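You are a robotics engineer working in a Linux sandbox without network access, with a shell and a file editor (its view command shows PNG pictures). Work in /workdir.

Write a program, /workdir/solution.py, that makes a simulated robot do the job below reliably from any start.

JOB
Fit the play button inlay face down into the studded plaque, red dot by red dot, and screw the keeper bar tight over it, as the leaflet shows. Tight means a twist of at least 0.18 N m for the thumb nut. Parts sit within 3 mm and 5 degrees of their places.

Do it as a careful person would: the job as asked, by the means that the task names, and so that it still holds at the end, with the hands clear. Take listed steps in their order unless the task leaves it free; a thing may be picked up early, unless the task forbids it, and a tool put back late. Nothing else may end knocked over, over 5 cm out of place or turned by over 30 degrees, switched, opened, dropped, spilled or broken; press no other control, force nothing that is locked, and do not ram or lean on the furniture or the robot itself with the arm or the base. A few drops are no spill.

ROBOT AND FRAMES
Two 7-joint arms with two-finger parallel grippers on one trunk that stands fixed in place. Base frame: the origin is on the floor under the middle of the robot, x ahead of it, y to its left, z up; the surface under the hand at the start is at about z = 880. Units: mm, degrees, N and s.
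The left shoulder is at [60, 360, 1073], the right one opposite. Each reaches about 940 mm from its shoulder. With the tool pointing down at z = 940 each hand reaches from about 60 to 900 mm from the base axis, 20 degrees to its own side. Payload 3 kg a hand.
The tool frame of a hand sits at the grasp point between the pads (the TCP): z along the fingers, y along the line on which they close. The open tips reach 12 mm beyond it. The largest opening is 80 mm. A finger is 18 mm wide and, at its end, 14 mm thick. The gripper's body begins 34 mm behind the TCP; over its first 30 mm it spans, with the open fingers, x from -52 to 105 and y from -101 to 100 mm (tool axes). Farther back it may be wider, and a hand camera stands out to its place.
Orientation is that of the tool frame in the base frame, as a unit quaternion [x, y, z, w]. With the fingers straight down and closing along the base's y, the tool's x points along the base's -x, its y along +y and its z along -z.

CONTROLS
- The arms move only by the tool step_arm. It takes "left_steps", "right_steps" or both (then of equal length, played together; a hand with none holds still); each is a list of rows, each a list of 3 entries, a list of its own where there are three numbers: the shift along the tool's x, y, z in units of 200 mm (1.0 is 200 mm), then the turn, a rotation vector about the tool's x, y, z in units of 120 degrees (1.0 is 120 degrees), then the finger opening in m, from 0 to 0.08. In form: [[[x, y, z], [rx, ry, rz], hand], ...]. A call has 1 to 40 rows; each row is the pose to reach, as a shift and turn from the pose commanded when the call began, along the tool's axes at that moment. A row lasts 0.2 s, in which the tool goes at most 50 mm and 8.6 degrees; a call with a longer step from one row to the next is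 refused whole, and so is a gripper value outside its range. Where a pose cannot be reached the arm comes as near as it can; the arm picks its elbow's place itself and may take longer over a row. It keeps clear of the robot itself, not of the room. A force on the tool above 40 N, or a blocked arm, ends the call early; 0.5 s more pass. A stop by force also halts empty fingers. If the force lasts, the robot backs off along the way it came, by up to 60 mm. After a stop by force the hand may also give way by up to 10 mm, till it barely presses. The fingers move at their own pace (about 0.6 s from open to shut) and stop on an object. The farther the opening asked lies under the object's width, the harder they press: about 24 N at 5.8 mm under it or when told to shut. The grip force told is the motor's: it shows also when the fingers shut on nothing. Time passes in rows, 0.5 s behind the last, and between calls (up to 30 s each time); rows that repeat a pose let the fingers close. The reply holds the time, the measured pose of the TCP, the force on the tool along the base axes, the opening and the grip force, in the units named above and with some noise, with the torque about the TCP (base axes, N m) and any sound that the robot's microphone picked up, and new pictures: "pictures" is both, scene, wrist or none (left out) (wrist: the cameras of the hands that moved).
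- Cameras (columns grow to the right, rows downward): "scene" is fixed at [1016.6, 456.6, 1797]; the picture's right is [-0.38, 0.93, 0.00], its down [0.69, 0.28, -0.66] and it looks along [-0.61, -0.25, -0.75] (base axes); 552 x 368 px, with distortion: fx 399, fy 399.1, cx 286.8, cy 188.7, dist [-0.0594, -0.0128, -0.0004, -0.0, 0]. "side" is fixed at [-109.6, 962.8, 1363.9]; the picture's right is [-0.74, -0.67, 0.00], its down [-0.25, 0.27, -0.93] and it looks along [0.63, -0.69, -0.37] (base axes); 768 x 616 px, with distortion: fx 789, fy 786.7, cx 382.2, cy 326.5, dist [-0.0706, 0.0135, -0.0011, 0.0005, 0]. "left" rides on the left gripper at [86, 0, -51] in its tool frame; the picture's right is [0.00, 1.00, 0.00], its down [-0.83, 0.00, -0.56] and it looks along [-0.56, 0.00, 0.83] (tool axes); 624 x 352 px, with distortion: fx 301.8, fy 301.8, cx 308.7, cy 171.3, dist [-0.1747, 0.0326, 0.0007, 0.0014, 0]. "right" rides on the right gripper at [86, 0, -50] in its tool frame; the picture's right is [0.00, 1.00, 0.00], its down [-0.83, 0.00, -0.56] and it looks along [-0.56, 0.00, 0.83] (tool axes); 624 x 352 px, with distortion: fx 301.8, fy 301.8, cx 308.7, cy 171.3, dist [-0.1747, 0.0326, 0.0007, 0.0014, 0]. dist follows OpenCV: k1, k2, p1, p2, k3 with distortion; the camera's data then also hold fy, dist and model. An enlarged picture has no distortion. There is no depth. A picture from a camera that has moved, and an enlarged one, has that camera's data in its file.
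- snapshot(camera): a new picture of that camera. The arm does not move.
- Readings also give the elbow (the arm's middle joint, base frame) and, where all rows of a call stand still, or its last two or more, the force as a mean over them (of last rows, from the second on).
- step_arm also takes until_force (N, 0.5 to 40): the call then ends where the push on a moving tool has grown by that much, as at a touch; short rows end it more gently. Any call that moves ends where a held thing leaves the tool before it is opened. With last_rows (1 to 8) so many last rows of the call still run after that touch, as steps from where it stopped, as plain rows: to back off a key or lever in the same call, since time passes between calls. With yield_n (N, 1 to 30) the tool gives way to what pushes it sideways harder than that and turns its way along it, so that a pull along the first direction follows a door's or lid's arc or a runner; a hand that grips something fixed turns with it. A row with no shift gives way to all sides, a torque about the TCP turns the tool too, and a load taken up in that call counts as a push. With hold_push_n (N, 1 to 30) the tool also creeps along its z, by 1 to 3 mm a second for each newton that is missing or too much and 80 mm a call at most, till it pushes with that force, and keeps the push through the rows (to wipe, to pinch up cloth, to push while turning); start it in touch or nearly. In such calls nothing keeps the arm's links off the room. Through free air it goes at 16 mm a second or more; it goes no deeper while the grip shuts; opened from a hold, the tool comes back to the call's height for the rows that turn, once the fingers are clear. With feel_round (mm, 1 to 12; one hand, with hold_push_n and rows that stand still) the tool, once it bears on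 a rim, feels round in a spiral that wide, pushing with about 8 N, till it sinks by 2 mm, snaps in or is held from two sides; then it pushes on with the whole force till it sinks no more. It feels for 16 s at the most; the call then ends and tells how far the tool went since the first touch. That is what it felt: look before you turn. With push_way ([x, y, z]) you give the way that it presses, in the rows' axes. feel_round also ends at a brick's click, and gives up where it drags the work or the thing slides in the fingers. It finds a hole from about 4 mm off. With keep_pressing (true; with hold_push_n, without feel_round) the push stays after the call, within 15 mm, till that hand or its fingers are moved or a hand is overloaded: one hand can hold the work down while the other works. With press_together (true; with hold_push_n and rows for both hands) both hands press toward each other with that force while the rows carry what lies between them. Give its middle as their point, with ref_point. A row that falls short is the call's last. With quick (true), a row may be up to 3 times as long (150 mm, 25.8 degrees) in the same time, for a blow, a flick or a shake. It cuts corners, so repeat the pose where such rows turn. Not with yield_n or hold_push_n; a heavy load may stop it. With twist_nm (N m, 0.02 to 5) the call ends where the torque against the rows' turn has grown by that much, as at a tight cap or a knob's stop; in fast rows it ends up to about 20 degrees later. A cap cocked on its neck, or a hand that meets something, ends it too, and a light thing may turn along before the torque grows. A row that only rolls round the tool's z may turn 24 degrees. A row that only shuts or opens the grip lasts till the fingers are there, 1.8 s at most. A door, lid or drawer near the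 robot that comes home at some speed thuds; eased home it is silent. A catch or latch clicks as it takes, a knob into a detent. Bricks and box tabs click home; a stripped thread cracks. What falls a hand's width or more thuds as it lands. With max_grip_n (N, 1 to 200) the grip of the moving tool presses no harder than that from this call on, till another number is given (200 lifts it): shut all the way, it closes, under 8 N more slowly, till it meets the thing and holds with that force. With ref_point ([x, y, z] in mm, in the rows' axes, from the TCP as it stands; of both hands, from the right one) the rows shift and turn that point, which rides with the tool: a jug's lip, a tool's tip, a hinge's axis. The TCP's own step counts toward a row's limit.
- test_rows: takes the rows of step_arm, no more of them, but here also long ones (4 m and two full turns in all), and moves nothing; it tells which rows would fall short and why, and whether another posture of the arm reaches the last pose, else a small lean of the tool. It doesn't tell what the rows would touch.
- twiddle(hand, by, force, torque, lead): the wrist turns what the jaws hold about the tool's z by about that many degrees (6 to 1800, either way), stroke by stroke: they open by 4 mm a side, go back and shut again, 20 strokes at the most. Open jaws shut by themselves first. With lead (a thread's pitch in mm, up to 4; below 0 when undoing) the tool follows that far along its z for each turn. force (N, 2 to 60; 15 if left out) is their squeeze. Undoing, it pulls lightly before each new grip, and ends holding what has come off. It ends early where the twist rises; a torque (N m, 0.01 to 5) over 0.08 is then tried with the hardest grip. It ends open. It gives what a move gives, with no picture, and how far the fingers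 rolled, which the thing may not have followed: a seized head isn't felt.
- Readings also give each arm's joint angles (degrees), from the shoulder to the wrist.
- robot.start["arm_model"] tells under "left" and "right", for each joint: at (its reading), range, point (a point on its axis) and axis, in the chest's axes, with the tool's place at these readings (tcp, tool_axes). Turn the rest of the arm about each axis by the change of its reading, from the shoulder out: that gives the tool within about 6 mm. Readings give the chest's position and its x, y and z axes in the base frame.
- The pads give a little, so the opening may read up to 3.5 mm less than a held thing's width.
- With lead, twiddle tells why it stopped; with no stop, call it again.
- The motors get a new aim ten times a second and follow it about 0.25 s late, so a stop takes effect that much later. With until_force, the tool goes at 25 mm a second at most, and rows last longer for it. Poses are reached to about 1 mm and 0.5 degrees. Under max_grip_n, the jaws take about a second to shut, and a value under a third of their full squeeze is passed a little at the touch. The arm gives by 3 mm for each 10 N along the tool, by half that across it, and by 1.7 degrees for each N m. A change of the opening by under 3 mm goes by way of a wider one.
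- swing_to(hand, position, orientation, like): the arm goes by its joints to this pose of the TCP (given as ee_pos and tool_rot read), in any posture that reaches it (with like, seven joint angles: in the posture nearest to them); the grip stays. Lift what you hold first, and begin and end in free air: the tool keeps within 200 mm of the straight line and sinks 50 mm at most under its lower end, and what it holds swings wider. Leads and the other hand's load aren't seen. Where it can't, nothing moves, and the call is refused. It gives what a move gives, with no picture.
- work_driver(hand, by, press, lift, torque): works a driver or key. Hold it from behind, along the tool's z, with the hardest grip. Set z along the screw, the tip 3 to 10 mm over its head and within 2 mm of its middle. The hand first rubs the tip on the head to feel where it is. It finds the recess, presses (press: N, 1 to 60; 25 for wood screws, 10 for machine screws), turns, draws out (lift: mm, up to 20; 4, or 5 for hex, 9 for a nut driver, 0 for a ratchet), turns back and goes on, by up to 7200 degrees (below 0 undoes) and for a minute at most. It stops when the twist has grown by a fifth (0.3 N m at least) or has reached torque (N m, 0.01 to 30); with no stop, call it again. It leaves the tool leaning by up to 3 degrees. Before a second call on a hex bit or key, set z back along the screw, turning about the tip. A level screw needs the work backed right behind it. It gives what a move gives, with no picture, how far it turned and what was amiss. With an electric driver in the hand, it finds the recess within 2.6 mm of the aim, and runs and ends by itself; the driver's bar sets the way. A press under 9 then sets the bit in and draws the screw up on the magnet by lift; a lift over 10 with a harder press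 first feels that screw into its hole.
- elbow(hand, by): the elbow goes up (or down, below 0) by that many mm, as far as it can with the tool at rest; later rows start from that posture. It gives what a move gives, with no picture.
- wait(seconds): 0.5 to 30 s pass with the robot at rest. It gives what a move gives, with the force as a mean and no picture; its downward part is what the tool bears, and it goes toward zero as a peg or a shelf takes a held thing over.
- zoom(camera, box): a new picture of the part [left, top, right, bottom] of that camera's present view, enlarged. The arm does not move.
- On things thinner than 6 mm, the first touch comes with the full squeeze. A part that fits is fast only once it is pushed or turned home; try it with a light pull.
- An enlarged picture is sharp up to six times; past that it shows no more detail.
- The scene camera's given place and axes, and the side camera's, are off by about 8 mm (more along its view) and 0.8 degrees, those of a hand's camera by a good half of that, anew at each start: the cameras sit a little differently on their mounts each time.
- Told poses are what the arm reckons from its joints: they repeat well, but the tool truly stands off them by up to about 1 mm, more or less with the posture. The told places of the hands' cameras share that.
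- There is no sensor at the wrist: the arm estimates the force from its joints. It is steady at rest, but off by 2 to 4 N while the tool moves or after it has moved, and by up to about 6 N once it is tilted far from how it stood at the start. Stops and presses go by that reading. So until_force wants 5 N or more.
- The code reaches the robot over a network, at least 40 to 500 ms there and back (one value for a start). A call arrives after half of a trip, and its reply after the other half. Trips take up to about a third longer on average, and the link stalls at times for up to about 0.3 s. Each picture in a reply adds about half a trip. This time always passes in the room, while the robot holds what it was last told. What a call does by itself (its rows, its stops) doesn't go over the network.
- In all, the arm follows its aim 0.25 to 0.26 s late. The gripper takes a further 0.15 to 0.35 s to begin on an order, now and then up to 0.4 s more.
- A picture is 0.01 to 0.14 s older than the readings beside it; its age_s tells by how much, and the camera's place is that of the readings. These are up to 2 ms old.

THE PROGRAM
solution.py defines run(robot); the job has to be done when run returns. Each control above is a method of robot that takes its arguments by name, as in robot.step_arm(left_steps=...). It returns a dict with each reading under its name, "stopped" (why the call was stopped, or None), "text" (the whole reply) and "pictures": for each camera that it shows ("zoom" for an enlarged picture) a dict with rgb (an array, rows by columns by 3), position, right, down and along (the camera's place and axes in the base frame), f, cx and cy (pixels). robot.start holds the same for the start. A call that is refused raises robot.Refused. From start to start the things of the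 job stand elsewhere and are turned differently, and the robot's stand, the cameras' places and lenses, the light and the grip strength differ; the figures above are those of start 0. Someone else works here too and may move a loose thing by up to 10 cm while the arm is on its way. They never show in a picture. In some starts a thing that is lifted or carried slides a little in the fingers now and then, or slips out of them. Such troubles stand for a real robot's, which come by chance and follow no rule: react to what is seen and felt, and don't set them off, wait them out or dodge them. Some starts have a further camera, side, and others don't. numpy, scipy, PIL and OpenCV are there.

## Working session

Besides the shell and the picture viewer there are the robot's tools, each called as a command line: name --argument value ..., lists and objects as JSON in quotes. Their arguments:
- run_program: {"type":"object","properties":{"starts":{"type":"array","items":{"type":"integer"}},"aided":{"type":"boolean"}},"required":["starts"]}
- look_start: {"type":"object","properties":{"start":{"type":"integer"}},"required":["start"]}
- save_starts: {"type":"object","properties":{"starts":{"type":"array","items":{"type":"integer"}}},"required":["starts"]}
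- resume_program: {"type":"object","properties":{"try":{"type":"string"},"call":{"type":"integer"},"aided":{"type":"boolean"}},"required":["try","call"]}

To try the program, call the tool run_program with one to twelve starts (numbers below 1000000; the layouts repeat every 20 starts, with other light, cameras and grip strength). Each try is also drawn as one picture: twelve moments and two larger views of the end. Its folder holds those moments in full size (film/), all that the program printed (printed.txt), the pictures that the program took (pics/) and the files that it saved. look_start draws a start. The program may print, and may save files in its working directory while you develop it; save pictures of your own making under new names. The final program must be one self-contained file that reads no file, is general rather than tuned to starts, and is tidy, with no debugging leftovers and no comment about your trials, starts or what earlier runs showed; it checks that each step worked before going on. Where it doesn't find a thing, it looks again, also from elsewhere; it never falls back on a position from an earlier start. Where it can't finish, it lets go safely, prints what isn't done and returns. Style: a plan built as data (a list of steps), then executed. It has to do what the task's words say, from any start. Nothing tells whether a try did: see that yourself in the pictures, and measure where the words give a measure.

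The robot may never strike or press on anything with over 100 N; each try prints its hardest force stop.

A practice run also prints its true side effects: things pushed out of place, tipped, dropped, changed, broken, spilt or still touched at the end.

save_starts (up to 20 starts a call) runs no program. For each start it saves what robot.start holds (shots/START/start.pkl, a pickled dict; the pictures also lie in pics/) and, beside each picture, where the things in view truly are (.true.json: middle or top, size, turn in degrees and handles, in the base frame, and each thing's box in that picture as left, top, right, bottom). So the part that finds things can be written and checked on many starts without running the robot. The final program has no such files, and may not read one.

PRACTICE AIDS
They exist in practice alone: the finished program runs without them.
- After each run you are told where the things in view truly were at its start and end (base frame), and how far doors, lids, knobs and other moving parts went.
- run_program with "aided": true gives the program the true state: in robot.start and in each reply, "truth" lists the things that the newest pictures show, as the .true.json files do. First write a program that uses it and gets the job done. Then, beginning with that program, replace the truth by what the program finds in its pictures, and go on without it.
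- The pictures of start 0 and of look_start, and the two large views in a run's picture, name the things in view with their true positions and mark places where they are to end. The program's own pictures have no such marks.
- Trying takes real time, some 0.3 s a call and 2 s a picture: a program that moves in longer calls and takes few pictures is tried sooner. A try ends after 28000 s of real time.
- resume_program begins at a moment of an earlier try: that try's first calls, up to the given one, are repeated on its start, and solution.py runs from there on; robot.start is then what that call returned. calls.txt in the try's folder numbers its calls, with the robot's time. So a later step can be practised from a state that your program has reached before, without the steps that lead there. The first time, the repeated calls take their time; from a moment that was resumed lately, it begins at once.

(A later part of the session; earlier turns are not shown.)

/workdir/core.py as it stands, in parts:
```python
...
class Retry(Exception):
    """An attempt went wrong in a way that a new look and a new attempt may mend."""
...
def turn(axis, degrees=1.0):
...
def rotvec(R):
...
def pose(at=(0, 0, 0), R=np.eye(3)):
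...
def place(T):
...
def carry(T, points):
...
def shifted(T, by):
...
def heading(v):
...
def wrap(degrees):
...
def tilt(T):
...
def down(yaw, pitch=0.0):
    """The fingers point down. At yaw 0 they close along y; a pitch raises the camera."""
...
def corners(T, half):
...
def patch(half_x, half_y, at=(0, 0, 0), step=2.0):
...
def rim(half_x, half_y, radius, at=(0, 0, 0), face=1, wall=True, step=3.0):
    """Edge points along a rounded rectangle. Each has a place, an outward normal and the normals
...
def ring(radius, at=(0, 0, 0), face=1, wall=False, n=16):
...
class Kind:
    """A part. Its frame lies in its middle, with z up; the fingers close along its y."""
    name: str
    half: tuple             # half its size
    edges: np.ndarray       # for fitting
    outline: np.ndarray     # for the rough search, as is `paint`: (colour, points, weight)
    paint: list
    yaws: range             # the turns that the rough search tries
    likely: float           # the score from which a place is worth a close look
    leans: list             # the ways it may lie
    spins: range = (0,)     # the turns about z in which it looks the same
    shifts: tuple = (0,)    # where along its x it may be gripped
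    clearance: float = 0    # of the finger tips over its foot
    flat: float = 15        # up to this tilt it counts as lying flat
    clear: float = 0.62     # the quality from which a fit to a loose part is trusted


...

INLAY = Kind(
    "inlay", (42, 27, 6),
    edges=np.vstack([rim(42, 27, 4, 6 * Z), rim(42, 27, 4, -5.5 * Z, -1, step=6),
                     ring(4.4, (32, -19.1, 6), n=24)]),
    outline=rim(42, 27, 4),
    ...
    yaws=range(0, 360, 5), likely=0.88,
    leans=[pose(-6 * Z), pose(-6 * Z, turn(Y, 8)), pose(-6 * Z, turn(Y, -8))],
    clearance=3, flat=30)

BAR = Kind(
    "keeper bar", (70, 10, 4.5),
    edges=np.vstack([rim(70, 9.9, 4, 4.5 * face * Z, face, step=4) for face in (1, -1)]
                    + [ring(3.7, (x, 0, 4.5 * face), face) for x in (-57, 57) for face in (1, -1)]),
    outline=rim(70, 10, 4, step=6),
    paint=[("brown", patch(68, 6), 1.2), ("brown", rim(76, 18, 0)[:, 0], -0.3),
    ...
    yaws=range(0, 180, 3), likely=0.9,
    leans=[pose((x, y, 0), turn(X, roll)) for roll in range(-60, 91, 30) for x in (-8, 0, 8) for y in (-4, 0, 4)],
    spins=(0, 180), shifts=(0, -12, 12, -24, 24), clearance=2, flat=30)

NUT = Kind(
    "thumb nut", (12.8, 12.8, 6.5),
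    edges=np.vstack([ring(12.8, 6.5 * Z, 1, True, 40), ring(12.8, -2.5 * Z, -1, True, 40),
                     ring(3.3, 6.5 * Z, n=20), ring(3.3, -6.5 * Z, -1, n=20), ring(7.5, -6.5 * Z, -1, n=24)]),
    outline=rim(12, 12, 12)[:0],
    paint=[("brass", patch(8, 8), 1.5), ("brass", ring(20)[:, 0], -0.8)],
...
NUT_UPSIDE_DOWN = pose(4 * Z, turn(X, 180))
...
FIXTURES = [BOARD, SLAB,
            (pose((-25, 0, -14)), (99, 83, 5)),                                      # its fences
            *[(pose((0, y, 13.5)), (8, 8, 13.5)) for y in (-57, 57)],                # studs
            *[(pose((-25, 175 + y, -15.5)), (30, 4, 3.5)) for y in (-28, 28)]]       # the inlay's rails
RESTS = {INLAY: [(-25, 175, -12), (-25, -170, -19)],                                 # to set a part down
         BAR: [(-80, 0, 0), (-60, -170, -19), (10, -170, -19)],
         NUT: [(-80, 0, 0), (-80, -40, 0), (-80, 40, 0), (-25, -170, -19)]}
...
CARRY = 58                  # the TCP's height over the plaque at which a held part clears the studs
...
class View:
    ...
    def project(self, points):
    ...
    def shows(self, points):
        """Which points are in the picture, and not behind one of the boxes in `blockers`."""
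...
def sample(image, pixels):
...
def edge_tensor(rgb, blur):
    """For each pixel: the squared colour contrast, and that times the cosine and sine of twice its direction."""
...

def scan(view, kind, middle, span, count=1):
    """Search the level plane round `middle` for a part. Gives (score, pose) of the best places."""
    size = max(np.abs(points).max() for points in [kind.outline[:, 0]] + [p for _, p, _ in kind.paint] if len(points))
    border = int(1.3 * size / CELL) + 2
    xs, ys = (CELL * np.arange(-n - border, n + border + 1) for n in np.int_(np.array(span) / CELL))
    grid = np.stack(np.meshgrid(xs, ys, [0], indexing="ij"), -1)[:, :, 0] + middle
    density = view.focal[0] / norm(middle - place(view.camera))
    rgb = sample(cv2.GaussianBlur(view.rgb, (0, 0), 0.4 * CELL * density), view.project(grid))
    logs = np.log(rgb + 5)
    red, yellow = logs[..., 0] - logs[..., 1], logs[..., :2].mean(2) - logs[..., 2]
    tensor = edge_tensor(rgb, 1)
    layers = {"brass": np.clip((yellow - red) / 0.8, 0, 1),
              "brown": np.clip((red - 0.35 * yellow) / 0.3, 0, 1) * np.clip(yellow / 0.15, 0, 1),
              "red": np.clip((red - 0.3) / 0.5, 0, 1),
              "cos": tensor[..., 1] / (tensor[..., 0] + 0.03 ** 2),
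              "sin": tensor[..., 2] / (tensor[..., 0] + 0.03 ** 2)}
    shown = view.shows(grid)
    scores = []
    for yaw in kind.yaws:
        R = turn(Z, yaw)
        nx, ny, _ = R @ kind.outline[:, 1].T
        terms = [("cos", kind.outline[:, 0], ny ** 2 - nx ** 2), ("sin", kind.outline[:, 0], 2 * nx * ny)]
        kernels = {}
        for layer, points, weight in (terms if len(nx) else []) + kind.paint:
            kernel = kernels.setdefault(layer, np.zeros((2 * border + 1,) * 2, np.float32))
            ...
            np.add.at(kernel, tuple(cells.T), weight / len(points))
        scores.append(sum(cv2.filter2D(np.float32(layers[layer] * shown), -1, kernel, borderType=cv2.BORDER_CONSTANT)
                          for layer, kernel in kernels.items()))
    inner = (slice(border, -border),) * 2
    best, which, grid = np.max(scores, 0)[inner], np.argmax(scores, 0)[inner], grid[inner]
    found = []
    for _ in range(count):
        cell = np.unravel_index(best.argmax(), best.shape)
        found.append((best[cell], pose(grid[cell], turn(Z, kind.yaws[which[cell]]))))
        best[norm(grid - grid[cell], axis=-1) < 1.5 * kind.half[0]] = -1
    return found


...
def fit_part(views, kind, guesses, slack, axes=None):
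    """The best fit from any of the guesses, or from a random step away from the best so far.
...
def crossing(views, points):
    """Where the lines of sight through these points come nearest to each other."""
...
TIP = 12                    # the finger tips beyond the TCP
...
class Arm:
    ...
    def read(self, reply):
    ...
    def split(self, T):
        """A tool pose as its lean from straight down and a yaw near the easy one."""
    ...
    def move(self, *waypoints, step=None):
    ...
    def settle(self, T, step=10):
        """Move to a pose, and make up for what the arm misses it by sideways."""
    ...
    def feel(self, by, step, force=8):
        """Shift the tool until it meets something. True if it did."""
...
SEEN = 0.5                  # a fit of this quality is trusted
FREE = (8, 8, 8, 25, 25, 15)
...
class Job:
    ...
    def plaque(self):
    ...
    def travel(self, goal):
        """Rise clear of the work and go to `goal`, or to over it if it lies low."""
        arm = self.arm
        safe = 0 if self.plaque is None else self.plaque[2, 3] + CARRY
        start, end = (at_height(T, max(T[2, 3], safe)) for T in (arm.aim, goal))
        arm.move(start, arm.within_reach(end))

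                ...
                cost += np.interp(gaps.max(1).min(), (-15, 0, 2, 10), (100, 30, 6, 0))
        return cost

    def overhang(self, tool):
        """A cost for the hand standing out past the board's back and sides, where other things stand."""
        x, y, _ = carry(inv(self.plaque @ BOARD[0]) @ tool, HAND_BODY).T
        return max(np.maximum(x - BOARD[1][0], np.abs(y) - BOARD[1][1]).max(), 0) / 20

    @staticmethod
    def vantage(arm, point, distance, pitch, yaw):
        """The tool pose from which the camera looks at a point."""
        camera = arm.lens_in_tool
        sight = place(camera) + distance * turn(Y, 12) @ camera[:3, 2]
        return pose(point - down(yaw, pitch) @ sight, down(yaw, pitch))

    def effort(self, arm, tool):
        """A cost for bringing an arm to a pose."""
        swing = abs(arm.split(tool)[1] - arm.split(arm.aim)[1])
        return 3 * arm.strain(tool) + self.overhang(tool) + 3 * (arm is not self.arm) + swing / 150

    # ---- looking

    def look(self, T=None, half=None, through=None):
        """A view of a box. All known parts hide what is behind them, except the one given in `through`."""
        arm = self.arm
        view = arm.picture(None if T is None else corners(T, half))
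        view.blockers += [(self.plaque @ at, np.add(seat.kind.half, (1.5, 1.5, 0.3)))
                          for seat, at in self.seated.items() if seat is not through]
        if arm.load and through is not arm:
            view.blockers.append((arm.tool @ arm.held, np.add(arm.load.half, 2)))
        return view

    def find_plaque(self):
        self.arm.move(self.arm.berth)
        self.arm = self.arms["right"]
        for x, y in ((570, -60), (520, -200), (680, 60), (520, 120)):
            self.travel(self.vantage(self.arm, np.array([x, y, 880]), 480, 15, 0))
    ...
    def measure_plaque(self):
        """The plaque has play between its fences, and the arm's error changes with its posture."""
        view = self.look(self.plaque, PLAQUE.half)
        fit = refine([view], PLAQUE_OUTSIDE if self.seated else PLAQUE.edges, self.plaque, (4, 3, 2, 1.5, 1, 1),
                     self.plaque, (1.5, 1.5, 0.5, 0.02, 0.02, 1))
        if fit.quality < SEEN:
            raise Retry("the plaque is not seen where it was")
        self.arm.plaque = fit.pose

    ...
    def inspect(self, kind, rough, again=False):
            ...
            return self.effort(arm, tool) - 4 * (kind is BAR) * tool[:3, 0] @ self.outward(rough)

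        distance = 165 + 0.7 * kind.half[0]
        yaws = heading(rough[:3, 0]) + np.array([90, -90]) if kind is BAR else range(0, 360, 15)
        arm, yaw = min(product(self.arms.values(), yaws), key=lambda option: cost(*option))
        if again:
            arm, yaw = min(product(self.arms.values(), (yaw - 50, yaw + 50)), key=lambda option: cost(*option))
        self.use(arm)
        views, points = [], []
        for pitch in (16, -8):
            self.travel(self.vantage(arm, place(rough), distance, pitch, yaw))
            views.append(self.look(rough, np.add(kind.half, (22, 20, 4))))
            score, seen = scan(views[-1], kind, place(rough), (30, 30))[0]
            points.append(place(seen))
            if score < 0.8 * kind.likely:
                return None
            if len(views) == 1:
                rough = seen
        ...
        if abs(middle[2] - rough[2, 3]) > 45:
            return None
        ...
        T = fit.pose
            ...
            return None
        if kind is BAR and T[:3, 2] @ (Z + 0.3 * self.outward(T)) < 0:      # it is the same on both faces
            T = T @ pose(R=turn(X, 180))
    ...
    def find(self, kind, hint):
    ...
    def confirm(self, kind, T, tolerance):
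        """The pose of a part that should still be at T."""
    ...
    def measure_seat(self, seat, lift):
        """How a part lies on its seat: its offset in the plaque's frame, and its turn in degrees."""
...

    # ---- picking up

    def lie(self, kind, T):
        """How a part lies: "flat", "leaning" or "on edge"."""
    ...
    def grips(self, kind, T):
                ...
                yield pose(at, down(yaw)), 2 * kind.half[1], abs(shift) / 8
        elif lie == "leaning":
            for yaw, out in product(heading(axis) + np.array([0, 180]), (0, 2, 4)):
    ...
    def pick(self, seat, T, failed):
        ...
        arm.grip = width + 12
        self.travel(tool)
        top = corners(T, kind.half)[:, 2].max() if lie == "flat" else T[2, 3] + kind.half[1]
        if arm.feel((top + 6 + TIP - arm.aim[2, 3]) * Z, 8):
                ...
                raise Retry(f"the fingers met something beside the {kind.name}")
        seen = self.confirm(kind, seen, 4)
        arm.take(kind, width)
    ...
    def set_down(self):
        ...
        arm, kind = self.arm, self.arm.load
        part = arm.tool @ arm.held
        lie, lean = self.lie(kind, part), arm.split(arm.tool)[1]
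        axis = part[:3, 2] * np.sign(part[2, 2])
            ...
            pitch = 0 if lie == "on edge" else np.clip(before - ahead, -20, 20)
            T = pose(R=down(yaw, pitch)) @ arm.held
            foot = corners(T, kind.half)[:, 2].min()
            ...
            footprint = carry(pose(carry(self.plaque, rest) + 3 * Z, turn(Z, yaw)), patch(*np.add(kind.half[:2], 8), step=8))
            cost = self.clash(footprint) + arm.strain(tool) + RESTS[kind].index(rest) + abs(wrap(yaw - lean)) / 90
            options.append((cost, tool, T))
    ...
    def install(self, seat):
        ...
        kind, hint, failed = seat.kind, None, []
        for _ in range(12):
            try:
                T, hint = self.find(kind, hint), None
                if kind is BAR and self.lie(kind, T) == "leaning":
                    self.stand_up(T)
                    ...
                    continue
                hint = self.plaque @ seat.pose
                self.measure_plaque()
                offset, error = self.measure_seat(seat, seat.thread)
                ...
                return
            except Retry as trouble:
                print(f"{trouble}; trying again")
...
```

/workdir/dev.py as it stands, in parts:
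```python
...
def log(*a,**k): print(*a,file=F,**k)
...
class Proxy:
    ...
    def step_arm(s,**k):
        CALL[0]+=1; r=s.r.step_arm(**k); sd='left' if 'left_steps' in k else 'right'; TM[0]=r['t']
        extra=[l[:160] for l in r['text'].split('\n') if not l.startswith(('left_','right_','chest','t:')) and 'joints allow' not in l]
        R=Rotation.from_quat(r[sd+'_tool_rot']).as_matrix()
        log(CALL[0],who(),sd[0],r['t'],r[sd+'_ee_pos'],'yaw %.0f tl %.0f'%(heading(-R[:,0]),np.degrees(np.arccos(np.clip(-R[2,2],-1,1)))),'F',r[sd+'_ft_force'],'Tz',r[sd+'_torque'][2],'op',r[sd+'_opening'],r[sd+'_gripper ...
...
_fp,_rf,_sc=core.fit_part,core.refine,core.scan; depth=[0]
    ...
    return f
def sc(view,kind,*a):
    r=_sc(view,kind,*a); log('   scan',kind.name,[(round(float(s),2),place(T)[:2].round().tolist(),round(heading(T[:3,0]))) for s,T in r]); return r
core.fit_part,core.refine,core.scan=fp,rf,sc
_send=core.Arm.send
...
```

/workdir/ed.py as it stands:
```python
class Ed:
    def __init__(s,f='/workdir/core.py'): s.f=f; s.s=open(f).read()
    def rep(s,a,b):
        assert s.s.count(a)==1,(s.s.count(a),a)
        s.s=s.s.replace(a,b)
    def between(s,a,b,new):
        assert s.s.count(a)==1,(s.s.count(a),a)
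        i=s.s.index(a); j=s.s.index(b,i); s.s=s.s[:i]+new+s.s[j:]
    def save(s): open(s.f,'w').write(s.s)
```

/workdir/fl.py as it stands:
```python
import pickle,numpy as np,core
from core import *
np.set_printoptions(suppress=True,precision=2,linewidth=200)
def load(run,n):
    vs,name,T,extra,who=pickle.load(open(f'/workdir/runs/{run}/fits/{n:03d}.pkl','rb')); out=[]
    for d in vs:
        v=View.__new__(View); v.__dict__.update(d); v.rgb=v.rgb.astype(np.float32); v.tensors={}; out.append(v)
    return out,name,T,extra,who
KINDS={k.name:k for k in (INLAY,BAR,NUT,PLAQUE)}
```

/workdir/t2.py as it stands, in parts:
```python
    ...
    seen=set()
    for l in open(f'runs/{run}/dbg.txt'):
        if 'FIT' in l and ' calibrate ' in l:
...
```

```bash
cd /workdir; cp core.py core_015.py; cat > e1.py <<'E'
from ed import Ed
e=Ed()
# --- kinds
e.rep('''    leans: list             # the ways it may lie
''','''    leans: list             # the ways it may lie, from where that search finds it
    slopes: list = (np.eye(3),)     # of the planes in which a close view is searched
''')
e.rep('''    flat: float = 15        # up to this tilt it counts as lying flat
''','''    flat: float = 15        # up to this lean it is gripped as if it lay flat
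''')
e.rep('''    leans=[pose(-6 * Z), pose(-6 * Z, turn(Y, 8)), pose(-6 * Z, turn(Y, -8))],
    clearance=3, flat=30)''','''    leans=[pose(-6 * Z, turn(axis, 8)) for axis in (0 * Z, X, -X, Y, -Y)],
    slopes=[turn(turn(Z, way) @ Y, lean) for lean, step in ((0, 360), (22, 45), (38, 30), (52, 30))
            for way in range(0, 360, step)],
    clearance=3, flat=70)''')
e.rep('''    leans=[pose((x, y, 0), turn(X, roll)) for roll in range(-60, 91, 30) for x in (-8, 0, 8) for y in (-4, 0, 4)],
''','''    leans=[pose((x, y, 0), turn(X, roll)) for roll in range(-60, 91, 30) for x in (-8, 0, 8) for y in (-4, 0, 4)]
    + [pose((x, 0, 0), turn(Y, pitch) @ turn(X, roll)) for pitch in (-24, -16, -8, 8, 16, 24)
       for roll in (0, 90) for x in (-6, 6)],
''')
# --- scan
e.between('def scan(view','    size = max(','''def colours(rgb):
    """For each pixel, how much it looks like each of the kit's colours."""
    logs = np.log(rgb + 5)
    red, yellow = logs[..., 0] - logs[..., 1], logs[..., :2].mean(2) - logs[..., 2]
    return {"brass": np.clip((yellow - red) / 0.8, 0, 1),
            "brown": np.clip((red - 0.35 * yellow) / 0.3, 0, 1) * np.clip(yellow / 0.15, 0, 1),
            "red": np.clip((red - 0.3) / 0.5, 0, 1)}


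def shows_dot(view, T):
    """Whether an inlay's red dot is seen where the pose T has it."""
    points = carry(T, patch(2, 2, INLAY_DOT))
    return colours(sample(view.rgb, view.project(points)[None]))["red"].mean() > 0.5


def scan(view, kind, middle, span, count=1, slope=np.eye(3)):
    """Search a plane round `middle` for a part. Gives (score, pose) of the best places."""
''')
e.rep('''indexing="ij"), -1)[:, :, 0] + middle''','''indexing="ij"), -1)[:, :, 0] @ slope.T + middle''')
e.between('''    logs = np.log(rgb + 5)
    red, yellow = logs[..., 0] - logs[..., 1], logs[..., :2].mean(2) - logs[..., 2]
    tensor''','''    shown = view.shows(grid)''','''    contrast, cos, sin = np.moveaxis(edge_tensor(rgb, 1), 2, 0)
    layers = dict(colours(rgb), cos=cos / (contrast + 0.03 ** 2), sin=sin / (contrast + 0.03 ** 2))
''')
e.rep("pose(grid[cell], turn(Z, kind.yaws[which[cell]]))","pose(grid[cell], slope @ turn(Z, kind.yaws[which[cell]]))")
e.rep('''INLAY = Kind(
''','''INLAY_DOT = (32, -19.1, 6)
INLAY = Kind(
''')
e.rep('''rim(42, 27, 4, -5.5 * Z, -1, step=6),
                     ring(4.4, (32, -19.1, 6), n=24)]),''','''rim(42, 27, 4, -5.5 * Z, -1, step=6), ring(4.4, INLAY_DOT, n=24)]),''')
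# --- travel
e.rep('''        safe = 0 if self.plaque is None else self.plaque[2, 3] + CARRY
''','''        hang = max(T[2, 3] - corners(T @ arm.held, arm.load.half)[:, 2].min() for T in (arm.aim, goal)) if arm.load else 0
        safe = 0 if self.plaque is None else self.plaque[2, 3] + max(CARRY, hang + 37)
''')
# --- inspect
e.between('''        views, points = [], []
''','''        if kind is BAR and T[:3, 2] @''','''        room = np.add(kind.half, (22, 20, 15))
        self.travel(self.vantage(arm, place(rough), distance, 16, yaw))
        steep = self.look(rough, room)
        spots = [(*scan(steep, kind, place(rough), (30, 30), slope=slope)[0], slope) for slope in kind.slopes]
        spots = sorted(spots, key=lambda spot: -spot[0])[:4]
        score, rough, _ = spots[0]
        if score < 0.8 * kind.likely:
            return None
        self.travel(self.vantage(arm, place(rough), distance, -8, yaw))
        views = [steep, self.look(rough, room)]
        guesses = []
        for _, first, slope in spots:
            score, second = scan(views[1], kind, place(first), (30, 30), slope=slope)[0]
            middle = crossing(views, [place(first), place(second)])
            if score > 0.6 * kind.likely and abs(middle[2] - rough[2, 3]) < 55:
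                guesses += [pose(middle, first[:3, :3]) @ lean for lean in kind.leans]
        if not guesses:
            return None
        fit = fit_part(views, kind, guesses, FREE)
        if kind is NUT:
            fit = max(fit, fit_part(views, kind, [fit.pose @ NUT_UPSIDE_DOWN], FREE), key=lambda f: f.score)
        T = fit.pose
        fence = kind is BAR and any((np.abs(place(inv(self.plaque @ at) @ T)) < half).all() for at, half in FIXTURES)
        if fit.quality < kind.clear or fence or kind is INLAY and not shows_dot(steep, T):
            return None
''')
# --- seat
e.rep('''        if fit.quality < SEEN:
            raise Retry(f"the {kind.name} is not seen on its seat")
''','''        if fit.quality < SEEN or kind is INLAY and not self.seated and not shows_dot(view, fit.pose):
            raise Retry(f"the {kind.name} is not seen on its seat")
''')
e.rep('''    # ---- picking up
''','''    def sits(self, seat):
        """Look whether a part has come to rest on its seat, and note it if so."""
        arm = self.arm
        self.travel(pose(place(self.plaque @ seat.pose), down(arm.split(arm.aim)[1])))
        try:
            self.measure_plaque()
            offset, error = self.measure_seat(seat, seat.thread)
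        except Retry:
            return False
        if norm(offset - seat.thread * Z) < 2.5 and error < 4:
            self.seated[seat] = shifted(seat.pose, offset)
        return seat in self.seated

    # ---- picking up
''')
e.between('''    def lie(self''','''        elif lie == "leaning":''','''    @staticmethod
    def lie(kind, T):
        """How a part lies across the fingers' way of closing: "flat", "leaning" or "on edge"."""
        lean = np.degrees(np.arcsin(min(norm(T[2, :2]) if kind is NUT else abs(T[2, 1]), 1)))
        return "flat" if lean < kind.flat else "leaning" if lean < 70 else "on edge"

    def grips(self, kind, T):
        """The ways to grip a part from above: (tool pose, width between the fingers, cost)."""
        lie, axis = self.lie(kind, T), T[:3, 2] * np.sign(T[2, 2])
        if lie == "flat" and kind is NUT:
            clearance = kind.clearance if tilt(T) < 90 else 1
            for yaw in range(0, 360, 15):
                yield pose(place(T) + (TIP + clearance - kind.half[2]) * Z, down(yaw)), 2 * kind.half[1], 0
        elif lie == "flat":
            yaw, *leans = Rotation.from_matrix(T[:3, :3]).as_euler("ZXY", degrees=True)
            roll, pitch = (np.clip(lean, -22, 22) * (abs(lean) > 4) for lean in leans)
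            R = turn(Z, yaw) @ turn(X, roll) @ turn(Y, pitch)
            for spin, shift in product((0, 180), kind.shifts):
                at = carry(T, shift * X) + (TIP + kind.clearance - kind.half[2]) * R[:, 2]
                yield pose(at, R @ down(spin)), 2 * kind.half[1], abs(shift) / 8
''')
e.between('''        self.travel(tool)
        top = corners''','''        seen = self.confirm(kind, seen, 4)''','''        up = -tool[:3, 2]
        depth = (place(T) - place(tool)) @ up + TIP + kind.half[2 if lie == "flat" else 1]     # of the tips under its top
        self.travel(shifted(tool, (depth + 36) * up))
        if arm.feel(place(tool) + (depth + 6) * up - place(arm.aim), 8):
            raise Retry(f"the hand met something over the {kind.name}")
        seen = self.confirm(kind, T, 8)
        spin = 0 if kind is NUT else wrap(heading(seen[:3, 1]) - heading(T[:3, 1])) if lie == "flat" else wrap(heading(seen[:3, 0]) - heading(T[:3, 0]))
        tool = pose(place(tool) + place(seen) - place(T), turn(Z, spin) @ tool[:3, :3])
        arm.settle(shifted(tool, (depth + 6) * up))
        if arm.feel(-(depth + 6 + 2 * (lie == "on edge")) * up, 2.5, force=6):
            arm.move(shifted(arm.aim, 0.8 * up))
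            if (place(arm.tool) - place(tool)) @ up > depth - 2:
                raise Retry(f"the fingers met something beside the {kind.name}")
''')
e.rep('''wrap(heading(seen[:3, 1]) - heading(T[:3, 1])) if lie == "flat" else wrap(heading(seen[:3, 0]) - heading(T[:3, 0]))''','''rotvec(seen[:3, :3] @ T[:3, :3].T)[2]''')
e.between('''        part = arm.tool @ arm.held
        lie, lean''','''            T = pose(R=down(yaw, pitch)) @ arm.held''','''        part = pose(R=down(0)) @ arm.held
        lie, now = self.lie(kind, part), arm.split(arm.tool)[1]
        pitch = 0 if lie == "on edge" else np.clip(-np.degrees(np.arctan(part[0, 2] / part[2, 2])), -20, 20)
        options = []
        for rest, yaw in product(RESTS[kind], (90, -90)):
            yaw += heading(self.plaque[:3, 0])
''')
e.rep("abs(wrap(yaw - lean)) / 90","abs(wrap(yaw - now)) / 90")
e.between('''        for _ in range(12):
            try:
                T, hint''','''                if kind is BAR and self.lie''','''        for attempt in range(16):
            try:
                if attempt and hint is None and self.sits(seat):        # a part that slipped may fall into place
                    return
                T, hint = self.find(kind, hint), None
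''')
e.between('''                hint = self.plaque @ seat.pose
''','''            except Retry as trouble:''','''                if self.sits(seat):
                    return
                hint = self.plaque @ seat.pose
                raise Retry(f"the {kind.name} does not sit right")
''')
e.save()
s=open('dev.py').read()
s=s.replace("""def sc(view,kind,*a):
    r=_sc(view,kind,*a); log(""","""def sc(view,kind,*a,**k):
    r=_sc(view,kind,*a,**k)
    if 'slope' not in k or k['slope'][2,2]>0.999: log(""")
s=s.replace("for s,T in r]); return r","for s,T in r])\n    return r")
s=s.replace("extra=[l[:160] for l in r['text'].split('\\n') if not l.startswith(('left_','right_','chest','t:'))","extra=[l[:160] for l in r['text'].split('\\n') if not l.startswith(('left_','right_','chest','t:','head pan'))")
open('dev.py','w').write(s)
E
python e1.py; cat > t3.py <<'E'
from fl import *
import glob,os,time,re
red=[];emp=[]
for run in sorted(os.listdir('runs')):
    if run[:3] not in('014','015','016'): continue
    for l in open(f'runs/{run}/dbg.txt'):
        m=re.match(r'\s+FIT(\d+) c\d+ (\S+) (\w+)',l)
        if m and m[3]=='inlay' and m[2].endswith(('install>measure_seat','inspect')):
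            views,name,T,extra,who=load(run,int(m[1]))
            red.append(round(float(colours(sample(views[0].rgb,views[0].project(carry(T,patch(2,2,INLAY_DOT)))[None]))['red'].mean()),2))
print(sorted(red))
views,name,T,extra,who=load('016_start95',7)
t=time.time(); sp=sorted([(*scan(views[0],INLAY,place(T),(30,30),slope=s)[0],) for s in INLAY.slopes],key=lambda s:-s[0]); print(time.time()-t,[(round(float(s),2),round(tilt(T))) for s,T in sp[:6]])
E
python t3.py; ./S 016_start83 70 230 xxx "nut|bar" | head -40;  ./S 016_start85 69 75 xxx "nut|bar"; ./S 016_start86 69 110 xxx "nut|bar"
```

```text
[0.0, 0.27, 0.33, 0.56, 0.88, 0.89, 0.95, 1.0, 1.0, 1.0, 1.0, 1.0, 1.0, 1.0, 1.0, 1.0, 1.0, 1.0, 1.0, 1.0, 1.0, 1.0, 1.0, 1.0, 1.0, 1.0, 1.0, 1.0, 1.0, 1.0, 1.0, 1.0, 1.0, 1.0, 1.0, 1.0, 1.0, 1.0, 1.0, 1.0, 1.0, 1.0, 1.0, 1.0, 1.0, 1.0, 1.0, 1.0, 1.0, 1.0, 1.0, 1.0, 1.0, 1.0, 1.0, 1.0, 1.0, 1.0, 1.0, 1.0, 1.0, 1.0, 1.0, 1.0, 1.0, 1.0, 1.0, 1.0, 1.0, 1.0, 1.0, 1.0, 1.0, 1.0, 1.0, 1.0, 1.0]
7.715467214584351 [(1.13, 0), (1.08, 22), (1.06, 22), (1.03, 22), (0.99, 22), (0.99, 22)]
## the inlay left the fingers; trying again
   TRUE [('lay', [523, 6, 927], -110, 43), ]
   TRUE [('lay', [557, 19, 913], -76, 16), ]
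   TRUE [('lay', [557, 19, 913], -76, 15), ]
   FIT7 c67 find>inspect inlay [557.   18.5 912.3] yaw 103.7 tilt 14.9 q 0.83 s 127
   FIT8 c70 pick>confirm inlay [556.7  18.7 912.3] yaw 103.7 tilt 15.1 q 0.87 s 69
   FIT9 c73 pick>confirm inlay [556.7  18.5 912.5] yaw 103.7 tilt 15.2 q 0.82 s 63
74 pick>take>fingers r 177.5 [556.7, 19, 921.3] yaw 104 tl 0 Fz -1.1 op 53.4 32.0 
   TRUE [('lay', [556, 19, 963], -77, 15), ]
   FIT10 c77 measure_load inlay [554.9  17.3 963.5] yaw 103.7 tilt 15.5 q 0.56 s 30
   FIT11 c77 measure_load inlay [554.9  17.3 963.5] yaw 103.7 tilt 15.5 q 0.56 s 30
80 set_down>feel r 187.1 [505.3, 93.9, 919.8] yaw 90 tl 16 Fz 0.2 op 53.4 30.6 ["ST 7  FORCE
   TRUE [('lay', [505, 96, 908], -90, 0), ]
   FIT12 c86 find>inspect inlay [505.1  95.6 907.5] yaw 90.2 tilt 0.7 q 0.82 s 121
   FIT13 c89 pick>confirm inlay [504.7  95.8 907.4] yaw 90.2 tilt 0.6 q 0.90 s 73
   FIT14 c92 pick>confirm inlay [504.7  96.  907.6] yaw 90.2 tilt 0.7 q 0.91 s 62
93 pick>take>fingers r 206.2 [504.2, 96.2, 915.9] yaw 90 tl 0 Fz -0.4 op 53.4 31.8 
   TRUE [('lay', [503, 96, 964], -90, 0), ]
   FIT15 c96 measure_load inlay [503.2  96.1 963.2] yaw 90.2 tilt 0.3 q 0.88 s 53
   TRUE [('lay', [530, -80, 963], -90, 0), ]
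   FIT16 c98 insert>measure_load inlay [529.8 -80.3 962.8] yaw 90.2 tilt 0.2 q 0.84 s 52
101 insert>feel r 218.2 [530.5, -80.1, 917.9] yaw 90 tl 0 Fz -1.1 op 53.4 32.0 ["ST 13  FORCE
   TRUE []
   FIT19 c105 measure_seat inlay [530.5 -80.5 909.8] yaw 90.3 tilt 0.8 q 0.75 s 54
## done: fit the inlay into the pocket
## the inlay left the fingers; trying again
## the inlay left the fingers; trying again
   TRUE [('lay', [677, 21, 918], -95, 13), ]
   FIT7 c43 find>inspect inlay [675.8  20.4 917.8] yaw 84.8 tilt 11.1 q 0.66 s 89
   FIT8 c46 pick>confirm inlay [675.5  20.2 917.8] yaw 84.7 tilt 11.6 q 0.71 s 49
   FIT9 c49 pick>confirm inlay [675.6  20.  918. ] yaw 84.7 tilt 11.9 q 0.70 s 47
50 pick>take>fingers l 102.9 [675.4, 20.3, 926.5] yaw -95 tl 0 Fz 0.3 op 54.0 26.2 
   TRUE [('lay', [676, 21, 963], -95, 13), ]
   FIT10 c53 measure_load inlay [672.9  13.3 960.9] yaw 84.9 tilt 3.0 q 0.47 s 20
   FIT11 c53 measure_load inlay [672.9  13.1 960.8] yaw 84.9 tilt 3.2 q 0.47 s 19
## the inlay is not seen clearly in the fingers; trying again
```

```bash
cd /workdir; python - <<'E'
import json
I='insert>travel';P='pick>travel'
json.dump({'82':[4,['inlay',I,0.3],['inlay',I,0.3]],'83':[4,['inlay',I,0.5],['inlay',I,0.5]],'85':[4,['inlay',I,0.65],['inlay',P,0.9]],'86':[4,['inlay',I,0.8],['inlay',P,0.9]],'88':[4,['inlay',I,1]],
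 '100':[4,['inlay',I,0.15],['inlay',I,0.4]],'102':[4,['inlay',I,0.4],['inlay',I,0.2]],
 '93':[5,['bar',I,0.5],['bar',I,0.6],['bar',I,0.7]],'95':[5,['bar',I,0.85]],'96':[6,['nut',I,0.6],['nut',I,0.7],['nut',I,0.8]],'97':[6,['nut',I,1]],'103':[5,['bar',I,0.35],['bar',I,0.8],['bar',I,0.9]]},open('drops.json','w'))
E
```

```text
(no output)
```

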